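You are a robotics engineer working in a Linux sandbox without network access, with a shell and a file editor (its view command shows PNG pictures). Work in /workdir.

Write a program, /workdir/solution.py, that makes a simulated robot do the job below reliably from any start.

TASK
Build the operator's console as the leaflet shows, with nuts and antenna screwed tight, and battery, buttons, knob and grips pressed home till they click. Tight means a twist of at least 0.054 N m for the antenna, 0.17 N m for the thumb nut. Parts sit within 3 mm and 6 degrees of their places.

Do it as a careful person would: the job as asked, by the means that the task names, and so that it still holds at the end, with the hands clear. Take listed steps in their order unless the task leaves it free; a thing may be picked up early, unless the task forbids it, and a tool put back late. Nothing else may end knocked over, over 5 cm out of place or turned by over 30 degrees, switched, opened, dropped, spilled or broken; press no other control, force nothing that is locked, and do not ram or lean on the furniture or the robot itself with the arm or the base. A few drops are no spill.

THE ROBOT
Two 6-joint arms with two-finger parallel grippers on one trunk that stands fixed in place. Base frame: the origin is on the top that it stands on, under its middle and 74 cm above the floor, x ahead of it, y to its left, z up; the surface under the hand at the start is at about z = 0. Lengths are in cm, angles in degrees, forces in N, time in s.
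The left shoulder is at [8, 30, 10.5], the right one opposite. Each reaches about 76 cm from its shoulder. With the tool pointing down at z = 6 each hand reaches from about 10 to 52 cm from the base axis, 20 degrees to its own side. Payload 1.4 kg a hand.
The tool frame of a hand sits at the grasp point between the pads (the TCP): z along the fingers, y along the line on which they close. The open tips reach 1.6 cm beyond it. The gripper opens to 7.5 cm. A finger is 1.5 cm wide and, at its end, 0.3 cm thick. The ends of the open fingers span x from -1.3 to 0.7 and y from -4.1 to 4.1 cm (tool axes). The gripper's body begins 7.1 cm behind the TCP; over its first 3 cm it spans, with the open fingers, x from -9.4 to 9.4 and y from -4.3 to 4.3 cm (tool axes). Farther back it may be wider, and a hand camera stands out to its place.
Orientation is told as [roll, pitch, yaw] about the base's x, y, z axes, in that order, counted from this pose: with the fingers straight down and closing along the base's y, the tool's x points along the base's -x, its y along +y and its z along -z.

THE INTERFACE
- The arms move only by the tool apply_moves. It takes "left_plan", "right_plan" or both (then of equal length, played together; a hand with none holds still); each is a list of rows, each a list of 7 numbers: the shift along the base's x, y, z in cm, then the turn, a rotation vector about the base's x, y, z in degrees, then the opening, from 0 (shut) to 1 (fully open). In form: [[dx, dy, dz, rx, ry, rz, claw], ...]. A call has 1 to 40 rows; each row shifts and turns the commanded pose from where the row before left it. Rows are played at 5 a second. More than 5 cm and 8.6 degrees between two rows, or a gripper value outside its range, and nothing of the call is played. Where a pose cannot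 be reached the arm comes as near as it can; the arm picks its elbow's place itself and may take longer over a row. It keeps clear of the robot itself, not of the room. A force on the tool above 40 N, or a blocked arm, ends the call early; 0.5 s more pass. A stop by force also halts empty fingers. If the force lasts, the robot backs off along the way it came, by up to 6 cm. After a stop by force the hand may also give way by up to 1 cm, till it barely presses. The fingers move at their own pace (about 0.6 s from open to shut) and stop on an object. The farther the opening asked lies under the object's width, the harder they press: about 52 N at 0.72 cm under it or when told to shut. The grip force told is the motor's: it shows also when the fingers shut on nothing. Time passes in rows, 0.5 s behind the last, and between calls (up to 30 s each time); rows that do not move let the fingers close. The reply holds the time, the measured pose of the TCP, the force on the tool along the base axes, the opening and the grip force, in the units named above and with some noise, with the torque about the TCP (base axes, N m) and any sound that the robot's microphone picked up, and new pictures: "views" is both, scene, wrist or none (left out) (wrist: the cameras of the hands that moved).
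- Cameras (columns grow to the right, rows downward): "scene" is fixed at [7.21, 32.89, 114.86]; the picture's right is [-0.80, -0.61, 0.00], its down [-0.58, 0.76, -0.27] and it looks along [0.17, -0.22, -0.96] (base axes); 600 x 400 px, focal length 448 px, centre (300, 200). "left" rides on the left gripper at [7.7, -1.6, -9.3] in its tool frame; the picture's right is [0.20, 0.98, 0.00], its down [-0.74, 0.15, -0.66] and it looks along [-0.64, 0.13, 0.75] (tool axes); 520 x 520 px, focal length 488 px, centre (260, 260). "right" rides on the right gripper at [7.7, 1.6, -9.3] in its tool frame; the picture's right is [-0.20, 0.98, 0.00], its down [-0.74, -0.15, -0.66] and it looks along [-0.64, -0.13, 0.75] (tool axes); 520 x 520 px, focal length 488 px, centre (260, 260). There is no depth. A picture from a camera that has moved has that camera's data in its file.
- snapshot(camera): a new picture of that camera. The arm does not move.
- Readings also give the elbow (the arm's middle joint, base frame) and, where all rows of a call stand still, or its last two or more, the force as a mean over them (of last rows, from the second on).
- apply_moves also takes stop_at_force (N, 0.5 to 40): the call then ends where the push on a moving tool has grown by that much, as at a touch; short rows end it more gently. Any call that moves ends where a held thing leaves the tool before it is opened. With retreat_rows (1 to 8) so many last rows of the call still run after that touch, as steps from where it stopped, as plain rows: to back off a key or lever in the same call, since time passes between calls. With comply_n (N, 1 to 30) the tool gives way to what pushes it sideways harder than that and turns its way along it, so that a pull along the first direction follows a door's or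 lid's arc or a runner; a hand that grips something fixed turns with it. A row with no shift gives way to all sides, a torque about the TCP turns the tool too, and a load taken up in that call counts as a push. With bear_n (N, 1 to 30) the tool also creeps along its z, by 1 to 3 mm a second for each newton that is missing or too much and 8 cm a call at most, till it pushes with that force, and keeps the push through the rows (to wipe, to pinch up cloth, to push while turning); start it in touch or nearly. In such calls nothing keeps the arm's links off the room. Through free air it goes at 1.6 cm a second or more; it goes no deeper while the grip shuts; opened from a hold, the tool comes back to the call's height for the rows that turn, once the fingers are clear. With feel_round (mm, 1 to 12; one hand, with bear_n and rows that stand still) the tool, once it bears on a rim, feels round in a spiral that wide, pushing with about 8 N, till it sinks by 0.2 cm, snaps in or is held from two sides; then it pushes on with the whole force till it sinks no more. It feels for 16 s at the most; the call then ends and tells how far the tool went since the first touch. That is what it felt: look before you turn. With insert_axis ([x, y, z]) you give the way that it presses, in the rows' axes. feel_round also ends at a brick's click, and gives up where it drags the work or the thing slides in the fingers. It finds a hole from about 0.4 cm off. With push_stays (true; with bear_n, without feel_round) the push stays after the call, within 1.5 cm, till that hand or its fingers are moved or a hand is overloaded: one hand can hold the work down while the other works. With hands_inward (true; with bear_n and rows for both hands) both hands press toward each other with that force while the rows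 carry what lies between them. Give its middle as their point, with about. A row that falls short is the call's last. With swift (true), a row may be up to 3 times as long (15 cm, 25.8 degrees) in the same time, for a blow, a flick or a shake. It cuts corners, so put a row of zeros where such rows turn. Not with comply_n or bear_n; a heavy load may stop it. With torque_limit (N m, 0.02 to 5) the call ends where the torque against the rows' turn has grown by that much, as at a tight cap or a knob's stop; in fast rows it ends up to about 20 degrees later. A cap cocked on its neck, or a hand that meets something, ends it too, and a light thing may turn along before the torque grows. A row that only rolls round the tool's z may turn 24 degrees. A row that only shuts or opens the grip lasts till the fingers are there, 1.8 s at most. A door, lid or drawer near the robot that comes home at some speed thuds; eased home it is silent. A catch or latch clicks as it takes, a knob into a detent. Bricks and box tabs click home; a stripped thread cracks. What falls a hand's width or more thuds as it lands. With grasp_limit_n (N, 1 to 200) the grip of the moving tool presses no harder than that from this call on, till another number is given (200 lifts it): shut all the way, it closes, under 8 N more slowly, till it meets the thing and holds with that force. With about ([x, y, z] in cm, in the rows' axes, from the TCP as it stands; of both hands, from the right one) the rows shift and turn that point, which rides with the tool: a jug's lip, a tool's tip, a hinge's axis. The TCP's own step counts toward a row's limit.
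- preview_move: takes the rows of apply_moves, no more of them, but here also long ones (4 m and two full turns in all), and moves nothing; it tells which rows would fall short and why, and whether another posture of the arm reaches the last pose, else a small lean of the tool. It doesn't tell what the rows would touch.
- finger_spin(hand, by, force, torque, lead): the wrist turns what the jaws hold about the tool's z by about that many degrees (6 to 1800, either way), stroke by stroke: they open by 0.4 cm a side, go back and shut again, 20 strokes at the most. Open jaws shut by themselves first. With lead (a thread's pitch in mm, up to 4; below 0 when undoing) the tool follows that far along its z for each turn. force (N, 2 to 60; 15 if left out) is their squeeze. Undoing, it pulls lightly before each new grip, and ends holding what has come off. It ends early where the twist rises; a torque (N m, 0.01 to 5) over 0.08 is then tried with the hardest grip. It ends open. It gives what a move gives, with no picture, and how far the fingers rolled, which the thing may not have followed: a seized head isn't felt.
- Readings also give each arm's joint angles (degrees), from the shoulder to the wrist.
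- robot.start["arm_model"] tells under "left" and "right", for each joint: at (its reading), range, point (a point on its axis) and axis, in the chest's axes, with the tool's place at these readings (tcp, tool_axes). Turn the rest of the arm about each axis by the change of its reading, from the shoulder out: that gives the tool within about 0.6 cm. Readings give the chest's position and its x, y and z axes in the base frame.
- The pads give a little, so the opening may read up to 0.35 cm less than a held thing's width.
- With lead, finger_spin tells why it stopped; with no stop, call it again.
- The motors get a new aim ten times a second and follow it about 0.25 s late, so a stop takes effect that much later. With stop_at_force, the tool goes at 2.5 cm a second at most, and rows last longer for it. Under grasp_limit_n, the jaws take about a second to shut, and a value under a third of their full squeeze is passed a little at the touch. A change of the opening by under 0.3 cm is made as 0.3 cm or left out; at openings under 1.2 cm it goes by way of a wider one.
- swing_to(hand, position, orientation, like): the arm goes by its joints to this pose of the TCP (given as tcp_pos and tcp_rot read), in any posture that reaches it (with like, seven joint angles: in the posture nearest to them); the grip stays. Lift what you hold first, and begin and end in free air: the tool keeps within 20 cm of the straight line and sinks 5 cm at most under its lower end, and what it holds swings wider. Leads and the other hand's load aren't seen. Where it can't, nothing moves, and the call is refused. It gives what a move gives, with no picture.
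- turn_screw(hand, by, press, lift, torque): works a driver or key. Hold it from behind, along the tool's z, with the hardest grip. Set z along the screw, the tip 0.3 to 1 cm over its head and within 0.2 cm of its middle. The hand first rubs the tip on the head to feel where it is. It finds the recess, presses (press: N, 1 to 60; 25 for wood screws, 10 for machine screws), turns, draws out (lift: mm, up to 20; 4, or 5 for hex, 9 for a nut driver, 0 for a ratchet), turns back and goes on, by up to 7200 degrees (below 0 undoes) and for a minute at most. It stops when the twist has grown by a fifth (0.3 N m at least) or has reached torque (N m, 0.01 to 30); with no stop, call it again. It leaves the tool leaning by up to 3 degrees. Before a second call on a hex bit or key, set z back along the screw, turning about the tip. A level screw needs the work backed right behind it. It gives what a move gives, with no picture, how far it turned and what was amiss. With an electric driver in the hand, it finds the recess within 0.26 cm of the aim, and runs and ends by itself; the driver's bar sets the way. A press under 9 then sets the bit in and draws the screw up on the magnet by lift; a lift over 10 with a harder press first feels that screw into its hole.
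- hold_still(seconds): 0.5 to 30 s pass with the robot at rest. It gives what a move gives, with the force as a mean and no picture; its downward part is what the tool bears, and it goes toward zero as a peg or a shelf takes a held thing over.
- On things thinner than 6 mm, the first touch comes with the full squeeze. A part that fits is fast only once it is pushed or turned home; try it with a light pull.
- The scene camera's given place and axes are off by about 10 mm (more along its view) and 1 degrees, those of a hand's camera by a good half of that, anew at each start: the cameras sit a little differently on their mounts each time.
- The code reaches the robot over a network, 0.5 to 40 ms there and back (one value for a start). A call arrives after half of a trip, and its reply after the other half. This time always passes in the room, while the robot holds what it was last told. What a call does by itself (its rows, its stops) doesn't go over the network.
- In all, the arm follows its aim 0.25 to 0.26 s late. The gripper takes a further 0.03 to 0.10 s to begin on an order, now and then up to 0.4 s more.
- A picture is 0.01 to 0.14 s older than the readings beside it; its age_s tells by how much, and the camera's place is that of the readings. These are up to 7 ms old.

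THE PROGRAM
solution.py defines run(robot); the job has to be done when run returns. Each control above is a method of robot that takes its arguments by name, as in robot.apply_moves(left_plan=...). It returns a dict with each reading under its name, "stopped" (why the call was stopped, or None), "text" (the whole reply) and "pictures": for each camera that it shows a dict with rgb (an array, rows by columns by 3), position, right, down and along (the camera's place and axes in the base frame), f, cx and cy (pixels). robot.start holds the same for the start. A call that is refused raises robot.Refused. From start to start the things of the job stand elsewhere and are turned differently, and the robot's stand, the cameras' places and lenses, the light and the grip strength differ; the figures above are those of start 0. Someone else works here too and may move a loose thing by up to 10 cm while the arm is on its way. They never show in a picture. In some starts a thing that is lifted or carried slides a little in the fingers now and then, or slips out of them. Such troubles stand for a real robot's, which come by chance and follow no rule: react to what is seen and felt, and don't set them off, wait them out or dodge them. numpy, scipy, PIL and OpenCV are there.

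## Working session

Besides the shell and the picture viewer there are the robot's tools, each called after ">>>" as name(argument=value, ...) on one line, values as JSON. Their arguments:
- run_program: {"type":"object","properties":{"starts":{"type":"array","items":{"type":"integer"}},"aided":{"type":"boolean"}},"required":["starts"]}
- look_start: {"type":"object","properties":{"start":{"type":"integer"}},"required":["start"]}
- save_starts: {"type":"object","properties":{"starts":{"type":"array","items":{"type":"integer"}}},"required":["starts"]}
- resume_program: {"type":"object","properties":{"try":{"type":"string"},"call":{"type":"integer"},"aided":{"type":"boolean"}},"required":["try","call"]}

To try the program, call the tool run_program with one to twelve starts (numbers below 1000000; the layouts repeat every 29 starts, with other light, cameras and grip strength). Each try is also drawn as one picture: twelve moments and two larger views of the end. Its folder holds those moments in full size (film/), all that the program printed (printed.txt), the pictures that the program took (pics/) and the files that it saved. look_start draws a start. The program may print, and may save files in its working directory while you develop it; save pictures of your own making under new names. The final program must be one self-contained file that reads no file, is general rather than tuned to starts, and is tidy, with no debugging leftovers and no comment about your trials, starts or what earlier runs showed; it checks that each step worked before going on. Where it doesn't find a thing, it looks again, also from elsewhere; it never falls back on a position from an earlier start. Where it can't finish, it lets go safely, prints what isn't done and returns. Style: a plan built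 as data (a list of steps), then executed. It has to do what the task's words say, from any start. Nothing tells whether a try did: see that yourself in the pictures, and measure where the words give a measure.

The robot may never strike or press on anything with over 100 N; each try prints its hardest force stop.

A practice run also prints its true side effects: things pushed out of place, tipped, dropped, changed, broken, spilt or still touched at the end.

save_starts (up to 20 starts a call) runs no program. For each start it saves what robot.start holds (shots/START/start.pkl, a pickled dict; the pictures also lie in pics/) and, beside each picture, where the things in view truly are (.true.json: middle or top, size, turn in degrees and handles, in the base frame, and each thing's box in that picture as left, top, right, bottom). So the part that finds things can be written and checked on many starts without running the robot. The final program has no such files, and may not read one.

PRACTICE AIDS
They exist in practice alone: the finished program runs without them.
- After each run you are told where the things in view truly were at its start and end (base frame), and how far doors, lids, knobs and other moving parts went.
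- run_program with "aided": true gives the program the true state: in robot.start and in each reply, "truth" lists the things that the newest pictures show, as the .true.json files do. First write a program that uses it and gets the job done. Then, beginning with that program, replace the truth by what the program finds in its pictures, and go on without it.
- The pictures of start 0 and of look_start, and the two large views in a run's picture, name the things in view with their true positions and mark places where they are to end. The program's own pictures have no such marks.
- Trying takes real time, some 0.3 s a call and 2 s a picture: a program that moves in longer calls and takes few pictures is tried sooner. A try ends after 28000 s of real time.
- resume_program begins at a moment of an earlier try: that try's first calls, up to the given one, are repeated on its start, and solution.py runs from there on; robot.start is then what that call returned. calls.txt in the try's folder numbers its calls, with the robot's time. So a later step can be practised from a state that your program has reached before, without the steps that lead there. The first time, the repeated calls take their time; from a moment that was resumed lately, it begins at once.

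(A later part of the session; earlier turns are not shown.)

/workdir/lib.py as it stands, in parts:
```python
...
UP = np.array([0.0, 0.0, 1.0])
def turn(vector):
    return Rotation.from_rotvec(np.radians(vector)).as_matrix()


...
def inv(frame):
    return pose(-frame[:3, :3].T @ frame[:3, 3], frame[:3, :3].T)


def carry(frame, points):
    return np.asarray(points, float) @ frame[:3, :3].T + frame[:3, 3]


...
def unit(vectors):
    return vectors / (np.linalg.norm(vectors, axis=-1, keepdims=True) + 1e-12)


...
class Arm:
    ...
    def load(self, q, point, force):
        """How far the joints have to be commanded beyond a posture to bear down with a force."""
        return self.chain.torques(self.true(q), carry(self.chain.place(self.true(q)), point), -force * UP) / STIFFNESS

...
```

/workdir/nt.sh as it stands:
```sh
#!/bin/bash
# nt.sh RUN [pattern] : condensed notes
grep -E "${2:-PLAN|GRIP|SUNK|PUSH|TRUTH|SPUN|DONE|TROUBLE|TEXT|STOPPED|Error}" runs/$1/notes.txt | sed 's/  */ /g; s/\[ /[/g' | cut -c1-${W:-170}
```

```bash
cd /workdir; cat src/f_hand.py src/g_paths.py
```

```text
NOTCH = 6.0


class Trouble(Exception):
    """Something did not go as planned; the step is taken up again from what is seen."""


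class Arm:
    """One arm. Postures are angles of its links, as they would read without the play of the gears."""

    def __init__(self, robot, world, name):
        self.robot, self.world, self.name = robot, world, name
        self.side = 1 if name == "left" else -1
        self.chain = Chain(robot.start["arm_model"][name], np.array(robot.start["chest position"]))
        self.slots = np.arange(len(ARM_DOUBT)) + (name == "right") * len(ARM_DOUBT)
        self.gain, self.mounted = np.float32([0.87, 0.94, 1.03]), False
        self.held = self.hold = self.felt = self.link = None
        self.lag, self.claw = np.zeros((2, 6)), 1.0
        self.read(robot.start)
        self.aim = self.q.copy()

    def read(self, reply):
        axes = Rotation.from_euler("xyz", reply[self.name + "_tcp_rot"], degrees=True).as_matrix() @ DOWN
        angles = np.array(reply[self.name + "_joint angles"])[JOINTS]
        self.q = self.chain.solve(pose(reply[self.name + "_tcp_pos"], axes), angles)[0]
        self.link = self.q if self.link is None else np.clip(self.link, self.q - PLAY, self.q + PLAY)
        self.opening, self.reply = reply[self.name + "_opening"], reply
        return reply

    def error(self, q):
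        state = self.world.state[self.slots]
        return state[OFFSETS] + state[SLACK] + SAG * self.chain.weight(q)

    def true(self, q):
        return q + self.error(q)

    def stand(self):
        return nudge(self.world.state[self.slots[STAND]])

    def mount(self):
        return MOUNTS[self.name] @ nudge(self.world.state[self.slots[MOUNT]])

    def tool(self, q=None):
        return self.stand() @ self.chain.place(self.true(self.link if q is None else q))

    def camera(self):
        return self.tool() @ self.mount()

    def grip(self):
        """The pose of what the hand holds, in the tool's frame."""
        return self.mount() @ pose(self.felt) @ self.hold

    def posture(self, goal, near=None):
        """The postures that bring the tool to the goals, and how far they stay from the joints' limits."""
        goal = inv(self.stand()) @ goal
        if near is None:
            away = goal[..., :2, 3] - self.chain.pivots[0, :2]
            near = np.tile([0.0, 15, 85, 65, 90, 0], away.shape[:-1] + (1,))
            near[..., 0] = -np.degrees(np.arctan2(away[..., 1], away[..., 0]))
            near[..., 5] = wrap(np.degrees(np.arctan2(-goal[..., 0, 1], goal[..., 1, 1])) + near[..., 0])
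        q, miss = self.chain.solve(goal, near)
        q = wrap(q - self.error(q))
        return q, np.where(miss < 0.02, self.chain.margin(q), -10)

    def play(self, aims, **options):
        """Commands these joint angles, one for each row or more where they lie too far apart."""
        ends = np.array([self.aim, *aims])
        counts = np.ceil(1.08 * strides(self.chain.place(ends))).clip(1).astype(int)
        aims = np.vstack([ends[:1], *(np.linspace(a, b, count + 1)[1:] for a, b, count in zip(ends, ends[1:], counts))])
        rows = rows_of(self.chain.place(aims), self.claw)
        for first in range(0, len(rows), 40):
            reply = self.robot.apply_moves(**{self.name + "_plan": rows[first:first + 40]}, **options)
            self.aim = aims[min(first + 40, len(rows))]
            self.read(reply)
            if reply["stopped"] or "out of reach" in reply["text"]:
                note("STOPPED", [v for k, v in reply.items() if "out of reach" in k])  #dbg
                self.sync()
                raise Trouble(reply["stopped"] or "the arm cannot get there")
        return reply

    def lead(self, q, way):
        """How far the command has to lead a link that is to move this way."""
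        return way * (self.chain.drag(q) + PLAY + np.where(way > 0, self.lag[0], self.lag[1]))

    def move(self, path, pace=0.9, free=True, **options):
        """Moves through postures at a share of full speed and eases into the last."""
        path = np.array([self.link, *path])
        fine = np.vstack([path[:1], *(np.linspace(a, b, 9)[1:] for a, b in zip(path, path[1:]))])
        marks = np.r_[0, np.cumsum(strides(self.chain.place(fine)) + 1e-6)] / pace
        count = int(np.ceil(marks[-1] + 1))
        left = np.arange(count)[::-1]
        left = np.where(left < 2, left ** 2 / 3, left - 0.9).clip(0, marks[-1])
        rows = np.array([np.interp(marks[-1] - left, marks, joint) for joint in fine.T]).T
        return self.follow(rows, free, **options)

    def follow(self, rows, free=True, extra=0.0, **options):
        """Plays one posture a row. Joints that are to stay are left to their friction."""
        aims, link, turned, offset, way = [], self.link, self.link, self.aim - self.link, np.zeros(6)
        for row in rows:
            moving = np.abs(row - link) > 0.06
            turned = np.where(moving & (np.sign(row - link) != way), link, turned)
            way, link = np.where(moving, np.sign(row - link), way), np.where(moving, row, link)
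            aims.append(row + np.where(way == 0, 0.7 * offset, self.lead(row, way)))
        self.link = turned
        reply = self.play(np.array(aims) + extra, **options)
        late = way * (link - self.link) * (np.abs(link - turned) > 0.45)
        note("    late", late, "way", way.astype(int))  #dbg
        if free:
            self.lag += 0.2 * np.clip(late, -0.5, 0.5) * [way > 0, way < 0]
        return reply

    def height(self, point, q=None):
        return carry(self.tool(q), point)[2]

    def ascent(self, q, point):
        """The joints' turns that raise a point of the tool by a centimetre: the shoulder's alone, unless it is near."""
        motions = self.chain.motions(self.true(q), point)
        share = np.clip((0.85 + unit(motions[1, :3])[2]) / 0.15, 0, 1)
        way = -(1 - share) * np.eye(6)[1] / norm(motions[1, :3]) + share * np.linalg.solve(motions.T, np.eye(6)[2])
        return way / (way @ motions[:, 2])

    def lowered(self, q, point, height):
        """The posture in which a point of the tool has been brought to this height."""
        for _ in range(4):
            q = q + np.clip(height - self.height(point, q), -3, 3) * self.ascent(q, point)
        return q

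    def miss(self, goal, point, lever):
        """By how much, across and in yaw at the end of a lever, lowering the shoulder would miss the goal."""
        tool = self.tool(self.lowered(self.link, point, carry(goal, point)[2]))
        yaw = turn_of(goal[:3, :3] @ tool[:3, :3].T)[2]
        return np.r_[(carry(goal, point) - carry(tool, point))[:2], np.radians(yaw) * lever]

    def trim(self, goal, point, lever, tolerance):
        """Takes out a small miss with the wrist. A joint cannot creep, so for a short step it backs off first."""
        joints = [3, 4, 5] if lever else [3, 4]
        for _ in range(4):
            miss = self.miss(goal, point, lever)
            note("   trim", miss * 10)  #dbg
            if norm(miss) < tolerance:
                return
            motions = self.chain.motions(self.true(self.link), point)
            motions -= motions[:, 2:3] * (self.ascent(self.link, point) @ motions)
            effects = (motions[joints][:, [0, 1, 5]] * [1, 1, np.radians(lever)]).T
            step = np.zeros(6)
            step[joints] = np.linalg.lstsq(effects, miss, rcond=0.03)[0].clip(-3, 3)
            sizes = np.abs(step[joints]) * np.linalg.norm(effects, axis=0)
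            step[joints] *= sizes >= min(0.55 * tolerance, sizes.max())
            run = np.sign(step) * np.maximum(np.abs(step), 0.8)
            self.follow([self.link + step - share * run for share in (1, 1, 0.5, 0.15, 0)])

    def load(self, q, point, force):
        """How far the joints have to be commanded beyond a posture to bear down with a force."""
        return self.chain.torques(self.true(q), carry(self.chain.place(self.true(q)), point), -force * UP) / STIFFNESS

    def sink(self, point, height, force=0.0, **options):
        """Brings a point of the tool to a height with the shoulder alone, ready to bear on what it meets."""
        landing = self.lowered(self.link, point, height)
        landing[1] += self.load(landing, point, force)[1]
        count = int(abs(self.height(point) - self.height(point, landing)) / 0.3) + 2
        return self.follow(np.linspace(self.link, landing, count + 1)[1:], not force, **options)

    def settle(self, point, height, **options):
        """Lowers a point of the tool to a height in free air, again where the shoulder stuck or overshot."""
        aim = height
        for tries in (4, 3, 2, 1, 0):
            reply = self.sink(point, aim, **options)
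            error = self.height(point) - height
            note("   settle", error)  #dbg
            if abs(error) < (0.18 if tries else 0.4):
                return reply
            aim = np.clip(aim - 0.6 * error, height - 0.6, height + 0.6)
            if error < 0:
                self.sink(point, height + 1)
        raise Trouble("the hand does not get down")

    def push(self, point, depth, force, **options):
        """Goes straight down by depth and then bears on a point of the tool with a growing force."""
        q = self.posture(pose(-depth * UP) @ self.tool(), self.link)[0]
        load = self.load(q, point, force)
        load += np.clip(q - self.link + load, -1, 1) * self.chain.drag(q)
        if depth > 0.5:
            self.follow(np.linspace(self.link, q, int(depth / 0.35) + 3)[1:], False)
        return self.play(np.linspace(self.aim, q + load, int(force / 6) + 3)[1:], **options)

    def orbit(self, tool, axis, way):
        """The postures of a tool that turns one way about an upright axis, as far as it can."""
        yaws = way * np.arange(0, 241, NOTCH)
        near = self.link + np.outer(yaws, np.eye(6)[5])
        postures, margins = self.posture(np.array([pose(axis, yaw=yaw) @ pose(-axis) @ tool for yaw in yaws]), near)
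        usable = ((margins[1:] > 4) | (np.diff(margins) > 0)) & (np.abs(np.diff(postures, axis=0)).max(1) < 2 * NOTCH)
        return postures[:1 + np.append(usable, False).argmin()]

    def relax(self, **options):
        return self.play(np.linspace(self.aim, self.q, 4)[1:], **options)

    def sync(self):
        """Makes the commanded pose known again, after a stop or after the robot has moved by itself."""
        frame = self.chain.place(self.q)
        angles = Rotation.from_matrix(frame[:3, :3] @ DOWN).as_euler("xyz", degrees=True)
        self.aim = self.q.copy()
        self.read(self.robot.swing_to(hand=self.name, position=frame[:3, 3].tolist(), orientation=angles.tolist(),
                                      like=np.insert(self.q, 2, 0).tolist()))

    def spread(self, opening, **options):
        self.claw = float(np.clip(opening / WIDEST, 0, 1))
        return self.play([self.aim], **options)


def rows_of(frames, claw):
    return [[*map(float, b[:3, 3] - a[:3, 3]), *map(float, turn_of(b[:3, :3] @ a[:3, :3].T)), float(min(claw, 1))]
            for a, b in zip(frames, frames[1:])]


def strides(frames):
    """The steps between poses, in units of the longest row."""
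    shifts = np.linalg.norm(np.diff(frames[:, :3, 3], axis=0), axis=1)
    turns = np.degrees(np.arccos(np.clip(((frames[1:, :3, :3] * frames[:-1, :3, :3]).sum((1, 2)) - 1) / 2, -1, 1)))
    return np.maximum(shifts / 5, turns / 8.6)
# ----------------------------------------------------------------------------------------------
# Room to move: the hand as a cloud of balls, everything else as upright boxes with round corners
# ----------------------------------------------------------------------------------------------

PARK = np.array([0.0, -38.0, 112.0, 82.0, 90.0, 0.0])
CRUISE = 8.5
TRUNK = [[0, 0, 0, 5.5, 5.5, 5.5, -1, 13], [0, 0, 0, 4, 4, 4, -1, 200],
         *([6, y, 0, 4, 10.5, 0.5, -1, 2.5] for y in (-30, 30)), *([6.5, y, 0, 5.5, 5.5, 5.5, -1, 16] for y in (-30, 30))]


def between(a, b, spacing):
    return np.linspace(a, b, int(np.linalg.norm(np.subtract(b, a), axis=-1).max() / spacing) + 2)


def finger_cloud():
    rings = np.vstack([between(a, b, 0.9)[:-1] for a, b in zip(FINGER, FINGER[1:])])
    return np.vstack([between(ring[a], ring[b], 0.7) for ring in rings for a, b in ((0, 1), (3, 2))])


def body_cloud():
    under = [(x, y, -7.9, 0.8) for x in np.linspace(-8.7, 8.7, 14) for y in np.linspace(-3.7, 3.7, 7)]
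    sides = [(x, y, -10.5, 2.3) for x in np.linspace(-7.6, 7.9, 6) for y in (-2.5, 2.5)]
    return np.array(under + sides + [(-4.4, 0, -14, 5.5)])


FINGER_CLOUD, BODY_CLOUD = finger_cloud(), body_cloud()


def hand_cloud(opening):
    one = np.c_[FINGER_CLOUD + [0, opening / 2, 0], np.zeros(len(FINGER_CLOUD))]
    return np.vstack([one, one * [1, -1, 1, 1], BODY_CLOUD])


def part_cloud(kind, frame):
    """The sides and the underside of a part."""
    points = []
    for rings, _ in kind.bulk:
        rings = rings[:, ::2] if rings.shape[1] > 12 and np.ptp(rings[0], axis=0).max() < 5 else rings
        lines = [*zip(rings[0], rings[-1]), *zip(rings[0], np.roll(rings[0], 1, 0)), *zip(rings[0], rings[0, ::-1])]
        points += [between(a, b, 1.0) for a, b in lines]
    points = np.unique((np.vstack(points) / 0.3).round(), axis=0) * 0.3
    return np.c_[carry(frame, points), np.zeros(len(points))]


def boxes_of(kind, ground, rest):
    """Rows of x, y, yaw, half length, half width, corner radius, bottom and top."""
    rows = []
    for rings, _ in kind.bulk:
        points = carry(rest, rings.reshape(-1, 3))
        low, high = points.min(0), points.max(0)
        half, middle = (high - low)[:2] / 2, (high + low) / 2
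        corner = (half.sum() - np.abs(points - middle)[:, :2].sum(1).max()) / (2 - np.sqrt(2))
        rows.append([*carry(ground, middle)[:2], yaw_of(ground), *half, min(corner, *half), -1, high[2]])
    return rows


class Room:
    """What an arm has to keep clear of."""

    def __init__(self, arm, wall, but=None):
        self.arm, world = arm, arm.world
        self.boxes = [*TRUNK, [0, wall + 50, 0, 200, 50, 0, -1, 200], [8, -30 * arm.side, 0, 22, 7, 5, 14, 50]]
        for thing in world.things:
            if thing.known and thing is not but:
                self.boxes += boxes_of(thing.kind, world.ground(thing), thing.rest)

    def gaps(self, balls, table=True, boxes=None):
        """How far each ball (x, y, z, radius) stays from everything, up to 3 cm."""
        flat = balls.reshape(-1, 4).astype(np.float32)
        x, y, z, radius = np.ascontiguousarray(flat.T)
        gaps = np.minimum(z - radius, 3) if table else np.full(len(z), 3.0)
        low, high = (flat[:, :3] - flat[:, 3:]).min(0) - 3, (flat[:, :3] + flat[:, 3:]).max(0) + 3
        for cx, cy, yaw, length, width, corner, bottom, top in boxes or self.boxes:
            cos, sin = np.cos(np.radians(yaw)), np.sin(np.radians(yaw))
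            dx, dy = abs(cos) * length + abs(sin) * width, abs(sin) * length + abs(cos) * width
            if cx + dx < low[0] or cx - dx > high[0] or cy + dy < low[1] or cy - dy > high[1] or top < low[2]:
                continue
            near = np.flatnonzero((np.abs(x - cx) - radius < dx + 3) & (np.abs(y - cy) - radius < dy + 3)
                                  & (z - radius < top + 3))
            u = np.abs((x[near] - cx) * cos + (y[near] - cy) * sin) - length + corner
            v = np.abs((y[near] - cy) * cos - (x[near] - cx) * sin) - width + corner
            side = np.hypot(u.clip(0), v.clip(0)) + np.maximum(u, v).clip(None, 0) - corner
            over = np.maximum(z[near] - top, bottom - z[near])
            gap = np.hypot(side.clip(0), over.clip(0)) + np.maximum(side, over).clip(None, 0)
            gaps[near] = np.minimum(gaps[near], gap - radius[near])
        return gaps.reshape(balls.shape[:-1])

    def balls(self, postures, cloud):
        tool, pivots, _ = self.arm.chain.links(self.arm.true(postures))
        tool, pivots = self.arm.stand() @ tool, carry(self.arm.stand(), pivots)
        points = cloud[:, :3] @ tool[:, :3, :3].swapaxes(1, 2) + tool[:, None, :3, 3]
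        points = np.concatenate([points, pivots[:, 2:5], (pivots[:, 2:3] + pivots[:, 3:4]) / 2], 1)
        radii = np.broadcast_to(np.r_[cloud[:, 3], 6, 5, 4.5, 5][:, None], points.shape[:2] + (1,))
        return np.concatenate([points, radii], 2)

    def clearance(self, postures, cloud, table=True):
        return self.gaps(self.balls(postures, cloud), table).min(1) if len(postures) else np.zeros(0)

    def retreat(self, tools, rise):
        """The shifts that take tools up by rise and, close to the arm's foot, away from that between the jaws."""
        away = (tools[..., :3, 3] - self.arm.chain.pivots[0]) * [1, 1, 0]
        free = unit(np.cross(tools[..., :3, 1], UP))
        run = np.clip(17 - np.linalg.norm(away, axis=-1, keepdims=True), 0, max(rise - 1.5, 0))
        return UP * rise + run * free * (free * unit(away)).sum(-1, keepdims=True)

    def permits(self, tool, opening):
        """Asks the robot whether it finds the way down to a pose near its own body clear, with a little to spare."""
        arm = self.arm
        gaps = np.array([[6, 30], [6, -30], [0, 0]]) - tool[:2, 3]
        gap = min(gaps, key=norm)
        if norm(gap) > 20:
            return True
        down = self.column(arm.posture(pose([*0.6 * unit(gap), -0.2]) @ tool)[0], 7)[::-1]
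        frames = arm.chain.place(np.vstack([np.linspace(arm.aim, down[0], 5)[:-1], down]))
        return "fall short" not in arm.robot.preview_move(**{arm.name + "_plan": rows_of(frames, opening / WIDEST)})["text"]

    def column(self, q, height):
        """Postures above q, a centimetre apart; where the wrist is at its end the tool tips over."""
        arm, count = self.arm, int(np.ceil(max(height, 0.01)))
        tool = arm.tool(q)
        goals = np.array([pose(self.retreat(tool, rise)) @ tool for rise in np.linspace(0, height, count + 1)])
        postures, margins = arm.posture(goals, q)
        postures[0] = q
        for number in range(1, count + 1):
            if margins[number] < 2 or np.abs(postures[number] - postures[number - 1]).max() > 9:
                postures[number], margins[number + 1:] = postures[number - 1], 0
                slopes = arm.chain.motions(postures[number], PAD)[:3, :3]
                shift = goals[number, :3, 3] - goals[number - 1, :3, 3]
                postures[number, :3] += np.linalg.solve(slopes @ slopes.T + 3e-4 * np.eye(3), slopes @ shift)
        return postures

    def route(self, start, goal, cloud, level=0.0):
        """A way up, across and down again, as low as it can be but not under level; None if there is none."""
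        lows = [(ball[:, 2] - ball[:, 3]).min() for ball in self.balls(np.array([start, goal]), cloud)]
        for top in np.arange(max(level, min(lows)), max(22, min(lows) + 1), 1.5):
            up, down = self.column(start, max(top - lows[0], 0)), self.column(goal, max(top - lows[1], 0))
            count = int(4 * strides(self.arm.chain.place(np.linspace(up[-1], down[-1], 6))).sum()) + 2
            across = np.linspace(up[-1], down[-1], min(count, 60))
            balls = self.balls(across, cloud)
            if (balls[..., 2] - balls[..., 3]).min() > level - 0.5 and self.gaps(balls).min() > 1.2:
                return [*up[1:], *down[::-1]]
        return None

    def viewpoint(self, spot, distance):
        """A posture from which the hand's camera looks down on a spot as steeply as it can."""
        arm = self.arm
        views = [(slant, turn([0, 0, bearing]) @ turn([0, slant, 0]) @ turn([0, 0, roll]) @ DOWN)
                 for slant in (0, 12, 24, 36) for bearing in range(0, 360 if slant else 1, 45)
                 for roll in range(0, 360, 30)]
        cameras = np.array([pose(spot - axes @ [0, -0.08 * distance, distance], axes) for _, axes in views])
        postures, margins = arm.posture(cameras @ inv(arm.mount()))
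        costs = np.array([slant for slant, _ in views]) + 0.08 * np.abs(postures - arm.link).max(1)
        usable = np.flatnonzero(margins > 4)
        balls = self.balls(postures[usable], hand_cloud(WIDEST)[::3]) if len(usable) else np.zeros((0, 1, 4))
        usable = usable[(self.gaps(balls).min(1) > 2.9) & (balls[..., 2].min(1) > CRUISE)] if len(usable) else usable
        return postures[usable[costs[usable].argmin()]] if len(usable) else None
```

```bash
cd /workdir; cat src/h_plan.py x_run.py harness.py build.py lk.py
```

```text
# ----------------------------------------------------------------------------------------------
# The plan, in the leaflet's order
# ----------------------------------------------------------------------------------------------

# A part goes onto a base at a place in the console; its underside first meets that at entry and ends at seat.
Step = namedtuple("Step", "part base place entry seat action")

PLAN = [
    *[Step("joystick module", "case", at, POCKET, FLOOR, "lay") for at in STICKS],
    Step("radio module", "case", RADIO, POCKET, FLOOR, "lay"),
    Step("battery", "case", BATTERY, POCKET, FLOOR, "press"),
    Step("circuit board", "case", (0, 0), 2.1, STANDOFF, "lay"),
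    Step("face panel", "case", (0, 0), STUD, RIM, "lay"),
    *[Step("thumb nut", "case", at, STUD, FACE, "screw") for at in STUDS],
    Step("antenna", "radio module", RADIO, STEM, 4.5, "screw"),
    *[Step(name + " button", "circuit board", at, STEM, 4.6, "press") for name, (_, at) in KEYS.items()],
    Step("stop button", "circuit board", STOP, STEM, FACE, "press"),
    Step("dial knob", "circuit board", DIAL, STEM, FACE, "press"),
    *[Step("dust boot", "joystick module", at, STICK, FACE, "lay") for at in STICKS],
    *[Step("ball grip", "joystick module", at, STICK, 6.5, "press") for at in STICKS],
]


# ----------------------------------------------------------------------------------------------
# Choosing a hand and a grip, and a place to set a part down where no single grip will do
# ----------------------------------------------------------------------------------------------

LEANS = np.array([0, 8, -8, 16, -16, 25, -25, 35, -35, 45, -45])
LEAN_COST = {"lay": 0.08, "press": 0.25, "screw": 1e3}
RELAY_COST = 9.0
GAPE, LET_GO = 1.8, 0.8
Grip = namedtuple("Grip", "arm tool width")


def grips_of(kind):
    """Poses of the tool on a part, and the part's width there, as (like turns, unlike turns, leans) arrays."""
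    yaws = np.arange(0, 360, 90 if kind.period else 15).reshape(-1, max(kind.period // 90, 1))
    tools = np.array([pose(UP * kind.level, turn([0, 0, yaw]) @ turn([0, -lean, 0]) @ DOWN) @ pose(-PAD)
                      for yaw in yaws.ravel() for lean in LEANS]).reshape(*yaws.shape, len(LEANS), 4, 4)
    widths = np.array(kind.widths)[yaws // 90 % len(kind.widths)]
    return tools, np.broadcast_to(widths[..., None], tools.shape[:3])


def rate(room, tools, openings, rise):
    """The costs of working at these poses of the tool, coming straight down from rise above them."""
    arm, flat = room.arm, tools.reshape(-1, 4, 4)
    openings, costs = np.broadcast_to(openings, tools.shape[:-2]).ravel(), np.full(len(flat), np.inf)
    postures, margins = arm.posture(flat)
    usable = np.flatnonzero(margins > 3)
    if len(usable):
        raised, spare = arm.posture(pose(UP * rise) @ flat[usable], postures[usable])
        margins[usable] = np.minimum(margins[usable], spare)
        usable = usable[margins[usable] > 3]
    for opening in np.unique(openings[usable]):
        chosen = usable[openings[usable] == opening]
        balls = room.balls(postures[chosen], hand_cloud(opening))
        shifts = [np.pad(room.retreat(flat[chosen], height), ((0, 0), (0, 1)))[:, None] for height in (0, 1.5, 4)]
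        gaps = np.min([room.gaps(balls + shift, table=False).min(1) for shift in shifts], axis=0)
        sight = np.degrees(np.arccos(-(flat[chosen] @ arm.mount())[:, 2, 2]))
        cost = 25 / margins[chosen] + 8 * (1 - gaps).clip(0) ** 2 + (sight - 45).clip(0) / 5
        costs[chosen] = np.where((gaps > 0.12) & ((balls[..., 2] - balls[..., 3]).min(1) > 0.1), cost, np.inf)
    return costs.reshape(tools.shape[:-2])


def free_places(room, kind, arms, near):
    """Free places on the table for a thing, those first that suit these arms."""
    frames = np.array([pose([x, y, 0], yaw=yaw) for x in range(13, 50, 2) for y in range(-48, 49, 2)
                       for yaw in range(0, kind.period or 1, 30)])
    spots = frames[:, :2, 3]
    strain = sum(((np.linalg.norm(spots - arm.chain.pivots[0, :2], axis=1) - 33) / 6) ** 2 for arm in arms)
    strain += np.linalg.norm(spots - near, axis=1) / 20
    cloud = part_cloud(kind, np.eye(4))
    cloud = cloud[cloud[:, 2] < 0.5][::2 if kind.shape.size > 10 else 1, :3]
    chosen = []
    for frame in frames[strain.argsort()]:
        if all(norm(frame[:2, 3] - other[:2, 3]) > 3.5 or abs(yaw_of(inv(frame) @ other)) > 20 for other in chosen):
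            gap = room.gaps(np.c_[carry(frame, cloud), np.zeros(len(cloud))], table=False).min()
            if gap > (1.2 if kind.shape.size > 10 else 2.4):
                chosen.append(frame)
                yield frame


class Planner:
    """The cheapest way for a loose thing to a seat: its cost, the grip and, if it needs one, a relay on the table."""

    def __init__(self, rooms, thing, seat, step):
        self.rooms, self.thing, kind = rooms, thing, thing.kind
        self.tools, self.widths = grips_of(kind)
        self.frame = rooms[0].arm.world.frame(thing)
        rise = max(step.entry - step.seat + 1, 3.2 if kind.name == "face panel" else 0)
        self.drops = np.array([rate(room, seat @ self.tools, self.widths + LET_GO, rise) for room in rooms]).min(1)
        self.drops += LEAN_COST[step.action] * np.abs(LEANS)
        self.picks = self.takes(self.tools)
        self.cost, self.grip = self.pair(self.picks, self.drops, self.tools, True)
        self.relay = None
        if self.cost > self.drops.min() + RELAY_COST + 3:
            self.seek_relay(*self.awkward_picks())

    def on_table(self, frame, tools):
        return np.array([rate(room, frame @ tools, self.widths + GAPE, 1.5) for room in self.rooms])

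    def takes(self, tools):
        """The costs of taking the thing where it is; grips like those that have failed cost more."""
        costs = self.on_table(self.frame, tools)
        for side, axes in self.thing.failures:
            costs[side] += 5 * (((self.frame @ tools)[..., :3, :3] * axes).sum((-1, -2)) > 2.85)
        return costs

    def awkward_picks(self):
        """Where the hand has no room to take a thing squarely, it tilts across its jaws."""
        anywhere = np.zeros(self.drops.shape)
        choices = [(self.pair(self.picks, anywhere, self.tools, True)[0], self.picks, self.tools)]
        for tilt in (9, -9, 16, -16) if choices[0][0] > 7 else ():
            tools = pose(UP * 0.025 * abs(tilt)) @ self.tools @ pose(PAD, turn([tilt, 0, 0])) @ pose(-PAD)
            picks = self.takes(tools) + 3 + 0.25 * abs(tilt)
            choices.append((self.pair(picks, anywhere, tools, True)[0], picks, tools))
        return min(choices, key=lambda choice: choice[0])[1:]

    def pair(self, picks, drops, tools, ask=False):
        """The best grip for both ends of a carry. Those that the robot, if asked, does not permit are struck out."""
        while True:
            totals = picks + drops[:, None] + 0.03 * np.abs(LEANS)
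            best = np.unravel_index(totals.argmin(), totals.shape)
            room, tool, width = self.rooms[best[0]], tools[best[1:]], self.widths[best[1:]]
            if not ask or np.isinf(totals[best]) or room.permits(self.frame @ tool, width + GAPE):
                return totals[best], Grip(room.arm, tool, width)
            picks[best] = np.inf

    def seek_relay(self, picks, tools):
        least = picks.min() + self.drops.min() + RELAY_COST
        arms = [self.rooms[costs.reshape(2, -1).min(1).argmin()].arm for costs in (picks, self.drops)]
        places = free_places(self.rooms[0], self.thing.kind, arms, self.frame[:2, 3])
        for count, frame in zip(range(60 if np.isfinite(least) else 0), places):
            there = self.on_table(frame, self.tools)
            first, grip = self.pair(picks, there.min(1), tools, True)
            cost = first + self.pair(there, self.drops, self.tools)[0] + RELAY_COST - 4
            if cost < self.cost:
                self.cost, self.grip, self.relay = cost, grip, frame
            if self.cost < least + 0.3 * count:
                return
RESUME=('020_start0',10);UPTO=19
def run(robot):
    import traceback
    if RESUME: job=restore(robot,f'/workdir/runs/{RESUME[0]}/ck{RESUME[1]:02d}.pkl');first=RESUME[1]
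    else:
        job=Job(Recorder(robot));first=0
        job.begin()
    n=first
    try:
        for n in range(first,UPTO):
            checkpoint(job,n)
            if not job.install(PLAN[n]): print('FAILED step',n);break
        else:
            checkpoint(job,UPTO)
            for arm in job.arms: job.travel(arm,PARK)
    except Exception as e:
        print('step',n,repr(e));note(traceback.format_exc())
    print('cpu',round(_tm.process_time()))
# development only: logging around the real program
import pickle as _pk, time as _tm, os as _os
np.set_printoptions(precision=2, suppress=True, linewidth=220)
_LOG = None
_STATE = dict(calls=0, clock=0.0, looks=0, last=None)
def note(*items):
    global _LOG
    if _LOG is None: _LOG = open(_os.environ.get("NOTES", "notes.txt"), "w", buffering=1)
    print(f"[{_STATE['calls']} {_STATE['clock']:.0f}s]", *(f"{x:.2f}" if isinstance(x, (float, np.floating)) else x for x in items), file=_LOG)
def _pack(reply):
    d = {k: v for k, v in reply.items() if k != "pictures"}
    d["pictures"] = {c: {**{a: b for a, b in p.items() if a != "rgb"}, "png": cv2.imencode(".png", p["rgb"][:, :, ::-1])[1]} for c, p in (reply.get("pictures") or {}).items()}
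    return d
class Recorder:
    def __init__(s, robot, calls=0):
        s._r = robot; s.start = robot.start; s.Refused = robot.Refused; _STATE["calls"] = calls
        s._f = open("log.pkl", "wb"); _pk.dump(("start", {}, _pack(robot.start)), s._f)
    def __getattr__(s, name):
        if name.startswith("_"): raise AttributeError(name)
        def call(**k):
            reply = getattr(s._r, name)(**k)
            _STATE["calls"] += 1; _STATE["clock"] = reply.get("clock", _STATE["clock"])
            _pk.dump((name, k, _pack(reply)), s._f); s._f.flush()
            extra = [l for l in reply["text"].split("\n") if l and not l.startswith(("clock", "left", "right", "chest", "taken", "stops so far"))]
            if extra and name not in ("snapshot", "preview_move"): note("TEXT", name, extra)
            return reply
        return call
def shown(look):
    P = look.picture; im = (255 * np.clip(P.smooth[:, :, ::-1] / 200, 0, 1) ** 0.7).astype(np.uint8)
    im = cv2.resize(im, None, fx=2, fy=2, interpolation=cv2.INTER_CUBIC)
    things = [t for t in look.world.things if t.known and P.frames(*look.body(t))]
    hand = P.hand
    items = [(*look.body(t), look.around(*look.body(t), [o for o in things if o is not t]), (255, 0, 255) if t in look.seen else (0, 0, 255), hand) for t in things]
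    items += [(*b, [], (0, 255, 0), [h for h in hand if h is not b]) for b in hand]
    for shape, frame, others, colour, P.hand in items:
        for px in Edges(P, shape, frame, others, most=500).pixels:
            x, y = np.round((px + .5) * 2 - .5).astype(int); im[y:y + 2, x:x + 2] = colour
    P.hand = hand
    _os.makedirs("looks", exist_ok=True); cv2.imwrite(f"looks/{_STATE['calls']:04d}.jpg", im, [1, 88])
    if _STATE.get("dump") is None: _STATE["dump"] = open("looks.pkl", "wb")
    w, a = look.world, look.arm
    _pk.dump(dict(call=_STATE["calls"], arm=a.name, camera=a.camera(), mount=a.mount(), opening=a.opening, gain=a.gain, held=a.held and (a.held.kind.name, a.hold, a.felt),
                  things=[(t.kind.name, w.frame(t), t in look.seen, t.step and t.step.place) for t in w.things if t.known]), _STATE["dump"]); _STATE["dump"].flush()
    note("LOOK", look.arm.name, look.arm.tool()[:3, 3], "seen", [t.kind.name for t in look.seen])

def checkpoint(job, index):
    robot = job.robot; job.robot = None
    for a in job.arms: a.robot = None; a.reply = None
    class P(_pk.Pickler):
        def persistent_id(s, o):
            if isinstance(o, Kind): return ("kind", o.name)
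            if isinstance(o, Step): return ("step", next(i for i, x in enumerate(PLAN) if x is o))
            if isinstance(o, type) and globals().get(o.__name__) is o: return ("class", o.__name__)
        def reducer_override(s, o):
            if type(o) in (Job, Arm, World, Thing, Chain): return object.__new__, (type(o),), o.__dict__
            return NotImplemented
    with open(f"ck{index:02d}.pkl", "wb") as f: P(f).dump((job, _STATE["calls"]))
    job.robot = robot
    for a in job.arms: a.robot = robot
    note("CHECKPOINT", index, "call", _STATE["calls"])
def restore(robot, path):
    class U(_pk.Unpickler):
        def persistent_load(s, k): return KINDS[k[1]] if k[0] == "kind" else PLAN[k[1]] if k[0] == "step" else globals()[k[1]]
    job, calls = U(open(path, "rb")).load()
    job.robot = Recorder(robot, calls)
    for a in job.arms: a.robot = job.robot
    for t in job.world.things: t.__dict__.setdefault("failures", [])
    return job
def tell(job, reply, names):
    for t in reply.get("truth") or []:
        if t["name"] in names and t["foot_top_z"][0] > 0.2: note("TRUTH", t["name"], np.array(t["centre"]), t.get("yaw"), "tilt", t.get("tilt"), "foot", t["foot_top_z"])
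import sys,glob,re
src="\n\n".join(open(f).read() for f in sorted(glob.glob('/workdir/src/*.py')))
if sys.argv[1:]==['final']:
    src="".join(l for l in src.splitlines(True) if not l.rstrip().endswith('#dbg'))
    open('/workdir/solution.py','w').write(src)
else:
    lib=src+"\n\n"+open('/workdir/harness.py').read()
    open('/workdir/lib.py','w').write(lib)
    if sys.argv[1:]: open('/workdir/solution.py','w').write(lib+"\n\n"+open(sys.argv[1]).read())
# lk.py RUN half call... : raw (top) and overlay (bottom) crops round the fingertips -> tmp/c.png
import sys,pickle,cv2,numpy as np
run=sys.argv[1];h=int(sys.argv[2]);calls=list(map(int,sys.argv[3:]))
f=open(f'/workdir/runs/{run}/log.pkl','rb');n=int(open(f'/workdir/runs/{run}/notes.txt').read(12)[1:].split()[0]);P={}
while True:
    try: name,k,r=pickle.load(f)
    except EOFError: break
    for c,p in r['pictures'].items():
        if c!='scene' and n in calls: P[n]=p['png']
    n+=1
cols=[];S=min(400,1500//len(calls))
for n in calls:
    y0,y1,x0,x1=max(0,245-h),min(476,245+h),max(0,260-h),260+h
    im=cv2.imdecode(P[n],1)[y0:y1,x0:x1];im=(255*np.clip(im/200,0,1)**0.6).astype(np.uint8)
    ov=cv2.imread(f'/workdir/runs/{run}/looks/{n:04d}.jpg');ov=np.zeros_like(im) if ov is None else ov[2*y0:2*y1,2*x0:2*x1]
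    col=np.vstack([cv2.resize(i,(S,S*(y1-y0)//(x1-x0)),interpolation=cv2.INTER_AREA if i.shape[1]>S else cv2.INTER_CUBIC) for i in (im,ov)]);cv2.putText(col,str(n),(4,16),0,.55,(255,255,0),1);cols.append(col)
cv2.imwrite('/workdir/tmp/c.png',np.hstack(cols))
```

View /workdir/start0/pics/000_scene.png

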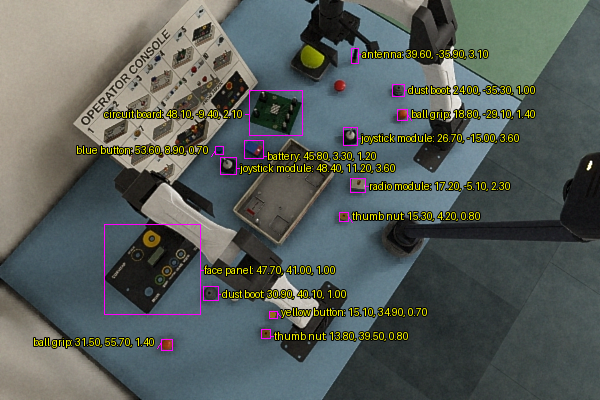

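```bash
cd /workdir; ls tmp | head -50; ls runs; ls runs/022_start0; W=200 ./nt.sh 022_start0 'CHECKPOINT|PLAN|GRIP|SUNK|PUSH|TRUTH|GAUGE|SLID|DONE|TROUBLE|TEXT' | tail -60
```

```text
a.png
a.txt
b.png
b.txt
c.png
cams.pkl
case.pkl
cases.pkl
fing.pkl
guardB.pkl
m0.png
m1.png
m2.png
m3.png
m4.png
obs.pkl
pars.pkl
s.png
sights.pkl
small.pkl
spread.png
002_start1
004_start1
005_start1
006_start1
006_start2
006_start3
007_start10
007_start14
007_start2
007_start7
008_start2
009_start0
009_start1
009_start12
009_start20
009_start28
009_start3
009_start5
009_start8
010_start1
011_start0
012_start0
012_start1
013_start0
013_start1
013_start3
014_start0
015_start0
015_start1
016_start0
017_start0
018_start0
019_start0
020_start0
021_start0
022_start0
calls.txt
ck10.pkl
ck11.pkl
ck12.pkl
ck13.pkl
ck14.pkl
film
film.png
log.pkl
looks
looks.pkl
notes.txt
pics
printed.txt
solution.py
[914 1432s] PUSH 26 [-0.21 -0.33 -0.65 -0.71 -1.13 -170.6 ] [1.0, -0.8, 30.8]
[914 1432s] TRUTH dial knob [36.3 10.8 5.4] -133.00 tilt 0 foot [4.5, 6.3]
[915 1434s] PUSH 32 [-0.24 -0.38 -0.94 -0.69 -1.1 -170.91] [1.1, 0.3, 34.7]
[915 1434s] TRUTH dial knob [36.3 10.8 5.4] -133.00 tilt 0 foot [4.5, 6.3]
[915 1434s] TROUBLE the dial knob does not click
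[916 1435s] TEXT apply_moves ['stopped in row 1 (left hand): the force on the tool passed its limit at 42 N (the readings are from after the stop); the commanded pose is now the measured one']
[917 1436s] PLAN dial knob 5.21 left [35.53 10.83] lean [-0. -0.] None
[926 1452s] GRIP dial knob left opening 2.08 pad in part [-0.07 0.02 1.12] off [-0.07 0.04 -0.02 0.33 0.05 0.42]
[927 1454s] PUSH 8 [-0.09 -0.01 0.05 0.21 -0.43 -170.36] [-0.9, 0.1, 12.8]
[927 1454s] TRUTH dial knob [36.3 10.8 5.4] -133.00 tilt 0 foot [4.5, 6.3]
[928 1455s] PUSH 14 [-0.03 -0.04 0.02 0.4 -0.67 -170.35] [-0.6, 0.0, 19.6]
[928 1455s] TRUTH dial knob [36.3 10.8 5.4] -133.00 tilt 0 foot [4.5, 6.3]
[929 1456s] PUSH 20 [-0.15 -0.23 -0.22 0.1 -1.22 -170.35] [-1.3, -0.7, 25.4]
[929 1456s] TRUTH dial knob [36.3 10.8 5.4] -133.00 tilt 0 foot [4.5, 6.3]
[930 1458s] PUSH 26 [-0.17 -0.32 -0.62 -0.28 -1.87 -170.33] [-0.7, 0.7, 29.6]
[930 1458s] TRUTH dial knob [36.3 10.8 5.4] -134.00 tilt 0 foot [4.5, 6.3]
[931 1460s] PUSH 32 [-0.15 -0.35 -1.09 -0.58 -2.41 -170.32] [0.3, -1.1, 33.9]
[931 1460s] TRUTH dial knob [36.3 10.8 5.4] -134.00 tilt 0 foot [4.5, 6.3]
[931 1460s] TROUBLE the dial knob does not click
[933 1463s] PLAN dial knob 5.26 left [35.52 10.91] lean [-0. -0.] None
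[938 1474s] GRIP dial knob left opening 2.06 pad in part [0.1 -0.12 1.15] off [-0.15 0.02 -0.05 0.14 -0.1 -0.02]
[939 1475s] PUSH 8 [-0.05 0.06 0.11 -0.34 -0.09 -170.87] [-0.7, 0.8, 13.0]
[939 1475s] TRUTH dial knob [36.3 10.8 5.4] -134.00 tilt 0 foot [4.5, 6.3]
[940 1476s] PUSH 14 [-0.09 -0.01 0.02 -0.53 -0.28 -170.87] [0.6, -0.6, 21.2]
[940 1476s] TRUTH dial knob [36.3 10.8 5.4] -134.00 tilt 0 foot [4.5, 6.3]
[941 1478s] PUSH 20 [-0.21 -0.19 -0.21 -0.94 -0.73 -170.87] [0.4, 0.2, 25.3]
[941 1478s] TRUTH dial knob [36.3 10.8 5.4] -134.00 tilt 0 foot [4.5, 6.3]
[942 1479s] PUSH 26 [-0.25 -0.24 -0.61 -1.39 -1.47 -170.86] [0.7, -0.3, 30.4]
[942 1479s] TRUTH dial knob [36.3 10.8 5.4] -133.00 tilt 0 foot [4.5, 6.3]
[943 1481s] PUSH 32 [-0.26 -0.27 -1.08 -1.62 -1.86 -170.85] [-1.6, 0.3, 33.8]
[943 1481s] TRUTH dial knob [36.3 10.8 5.4] -133.00 tilt 0 foot [4.5, 6.3]
[943 1481s] TROUBLE the dial knob does not click
[945 1484s] PLAN dial knob 5.35 left [35.47 10.9 ] lean [-0. -0.] None
[955 1499s] GRIP dial knob left opening 2.08 pad in part [-0.02 -0.03 0.97] off [-0.01 0.02 0.13 -0.37 -0.02 0.72]
[956 1501s] PUSH 8 [-0.11 -0.07 0.1 0.19 -0.26 -170.46] [2.0, -0.6, 14.4]
[956 1501s] TRUTH dial knob [36.2 10.9 5.4] -133.00 tilt 0 foot [4.5, 6.3]
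[957 1502s] PUSH 14 [-0.11 -0.09 0. 0.16 -0.4 -170.46] [-0.2, 0.0, 20.8]
[957 1502s] TRUTH dial knob [36.2 10.9 5.4] -133.00 tilt 0 foot [4.5, 6.3]
[958 1504s] PUSH 20 [-0.17 -0.25 -0.22 0.02 -0.89 -170.47] [-0.4, 1.0, 25.8]
[958 1504s] TRUTH dial knob [36.2 10.9 5.4] -133.00 tilt 0 foot [4.5, 6.3]
[959 1505s] PUSH 26 [-0.21 -0.32 -0.6 -0.56 -1.6 -170.45] [-0.6, 0.2, 29.9]
[959 1505s] TRUTH dial knob [36.2 10.9 5.4] -133.00 tilt 0 foot [4.5, 6.3]
[960 1507s] PUSH 32 [-0.19 -0.36 -0.97 -0.44 -1.78 -170.45] [-0.1, 0.8, 34.5]
[960 1507s] TRUTH dial knob [36.2 10.9 5.4] -133.00 tilt 0 foot [4.5, 6.3]
[960 1507s] TROUBLE the dial knob does not click
[961 1508s] TEXT apply_moves ['stopped in row 1 (left hand): the force on the tool passed its limit at 42 N (the readings are from after the stop); the commanded pose is now the measured one']
[962 1509s] PLAN dial knob 5.39 left [35.4 11.04] lean [-0. -0.] None
[967 1518s] GRIP dial knob left opening 2.06 pad in part [0.03 -0.17 1.16] off [-0.16 0.02 -0.06 -0.16 -0.53 -1.58]
[968 1519s] PUSH 8 [-0.07 0. 0.09 -0.39 -0.16 -170.81] [-0.1, 0.2, 12.3]
[968 1519s] TRUTH dial knob [36.3 10.8 5.4] -134.00 tilt 0 foot [4.5, 6.3]
[969 1520s] PUSH 14 [-0.09 -0.04 -0.03 -0.45 -0.25 -170.81] [-0.4, 0.1, 17.2]
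[969 1520s] TRUTH dial knob [36.3 10.8 5.4] -134.00 tilt 0 foot [4.5, 6.3]
[970 1522s] PUSH 20 [-0.1 -0.05 -0.09 -0.52 -0.33 -170.81] [-0.5, 1.0, 25.2]
[970 1522s] TRUTH dial knob [36.3 10.8 5.4] -134.00 tilt 0 foot [4.5, 6.3]
[971 1523s] PUSH 26 [-0.22 -0.24 -0.53 -1.19 -1.28 -170.8 ] [0.2, -0.4, 30.3]
[971 1523s] TRUTH dial knob [36.3 10.8 5.4] -134.00 tilt 0 foot [4.5, 6.3]
[972 1525s] PUSH 32 [-0.25 -0.26 -1.06 -1.59 -1.76 -170.79] [-0.3, -0.4, 33.4]
[972 1525s] TRUTH dial knob [36.3 10.8 5.4] -134.00 tilt 0 foot [4.5, 6.3]
[972 1525s] TROUBLE the dial knob does not click
[973 1526s] TEXT apply_moves ['stopped in row 1 (left hand): the force on the tool passed its limit at 40 N (the readings are from after the stop); the commanded pose is now the measured one']
```

```bash
cd /workdir; ls -la tmp/*.png pics | head -40; ls runs/002_start1/pics | head -40; cat sheet.py
```

```text
-rw-r--r-- 1 agent agent 1755963 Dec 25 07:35 tmp/a.png
-rw-r--r-- 1 agent agent 1384264 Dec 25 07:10 tmp/b.png
-rw-r--r-- 1 agent agent 1164622 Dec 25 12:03 tmp/c.png
-rw-r--r-- 1 agent agent 2269875 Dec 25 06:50 tmp/m0.png
-rw-r--r-- 1 agent agent 2192699 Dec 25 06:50 tmp/m1.png
-rw-r--r-- 1 agent agent 2334968 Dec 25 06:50 tmp/m2.png
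-rw-r--r-- 1 agent agent 2172982 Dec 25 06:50 tmp/m3.png
-rw-r--r-- 1 agent agent 1891213 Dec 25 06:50 tmp/m4.png
-rw-r--r-- 1 agent agent  743195 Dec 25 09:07 tmp/s.png
-rw-r--r-- 1 agent agent   60207 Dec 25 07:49 tmp/spread.png

pics:
total 8
drwxr-xr-x  2 agent agent 4096 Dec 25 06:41 .
drwxr-xr-x 11 agent agent 4096 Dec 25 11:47 ..
000_left.json
000_left.png
000_right.json
000_right.png
000_scene.json
000_scene.png
import sys,cv2,numpy as np,glob
# sheet.py RUN n1 n2 ... : overlay pictures side by side
run=sys.argv[1];ims=[]
sc=float(sys.argv[2])
for n in sys.argv[3:]:
    im=cv2.imread((f'/workdir/scratch/{run[2:]}' if run[:2]=='s/' else f'/workdir/runs/{run}')+f'/looks/{int(n):04d}.jpg');im=cv2.resize(im,None,fx=sc,fy=sc,interpolation=cv2.INTER_AREA);cv2.putText(im,n,(5,20),0,.7,(255,255,255),2);ims.append(im)
k=int(np.ceil(np.sqrt(len(ims)*1.3))) if len(ims)>3 else len(ims)
while len(ims)%k: ims.append(ims[0]*0)
cv2.imwrite('/workdir/tmp/s.png',np.vstack([np.hstack(ims[i:i+k]) for i in range(0,len(ims),k)]))
```

```bash
cd /workdir; cat > t35.py <<'E'
import pickle,glob,numpy as np,cv2
from lib import *
best=[]
for run in sorted(glob.glob('runs/*/looks.pkl')):
    f=open(run,'rb')
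    while True:
        try:d=pickle.load(f)
        except Exception: break
        for name,fr,seen,_ in d['things']:
            if name=='leaflet':
                c=inv(d['camera'])@fr
                p=carry(c,[0,7.8,13]); 
                if p[2]>0 and abs(p[0]/p[2])<.3 and abs(p[1]/p[2])<.4:
                    n=(c[:3,:3]@turn([58,0,0])@UP)
                    best.append((abs(n@unit(p))/p[2]**2,run,d['call'],p[2]))
best.sort(reverse=True);print(best[:6])
E
NOTES=/dev/null python t35.py; ls runs/004_start1/pics runs/005_start1/pics | head -40
```

```text
[]
runs/004_start1/pics:
000_left.json
000_left.png
000_right.json
000_right.png
000_scene.json
000_scene.png
001_left.json
001_left.png
002_right.json
002_right.png
003_right.json
003_right.png
004_right.json
004_right.png
005_right.json
005_right.png
006_right.json
006_right.png
007_right.json
007_right.png

runs/005_start1/pics:
000_left.json
000_left.png
000_right.json
000_right.png
000_scene.json
000_scene.png
001_right.json
001_right.png
002_right.json
002_right.png
003_right.json
003_right.png
005_right.json
005_right.png
006_right.json
006_right.png
007_right.json
```

```bash
cd /workdir; cat > t35.py <<'E'
import glob,numpy as np,cv2
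res=[]
for f in glob.glob('runs/00[4-9]*/pics/*_[lr]*.png'):
    im=cv2.imread(f).astype(float)
    m=(im.min(2)>130)&(np.ptp(im,axis=2)<30)
    res.append((m.mean(),f))
res.sort(reverse=True)
for r in res[:8]:print(r)
ims=[cv2.imread(f) for _,f in res[:6]]
cv2.imwrite('tmp/s.png',np.vstack([np.hstack(ims[:3]),np.hstack(ims[3:])]))
E
python t35.py
```

```text
(np.float64(0.5359097633136095), 'runs/009_start8/pics/031_right.png')
(np.float64(0.5313868343195266), 'runs/009_start8/pics/029_right.png')
(np.float64(0.48744452662721893), 'runs/007_start2/pics/047_left.png')
(np.float64(0.479792899408284), 'runs/007_start2/pics/052_left.png')
(np.float64(0.4742603550295858), 'runs/007_start2/pics/046_left.png')
(np.float64(0.4687019230769231), 'runs/007_start2/pics/049_left.png')
(np.float64(0.45789201183431955), 'runs/007_start2/pics/048_left.png')
(np.float64(0.45707100591715977), 'runs/007_start2/pics/050_left.png')
```

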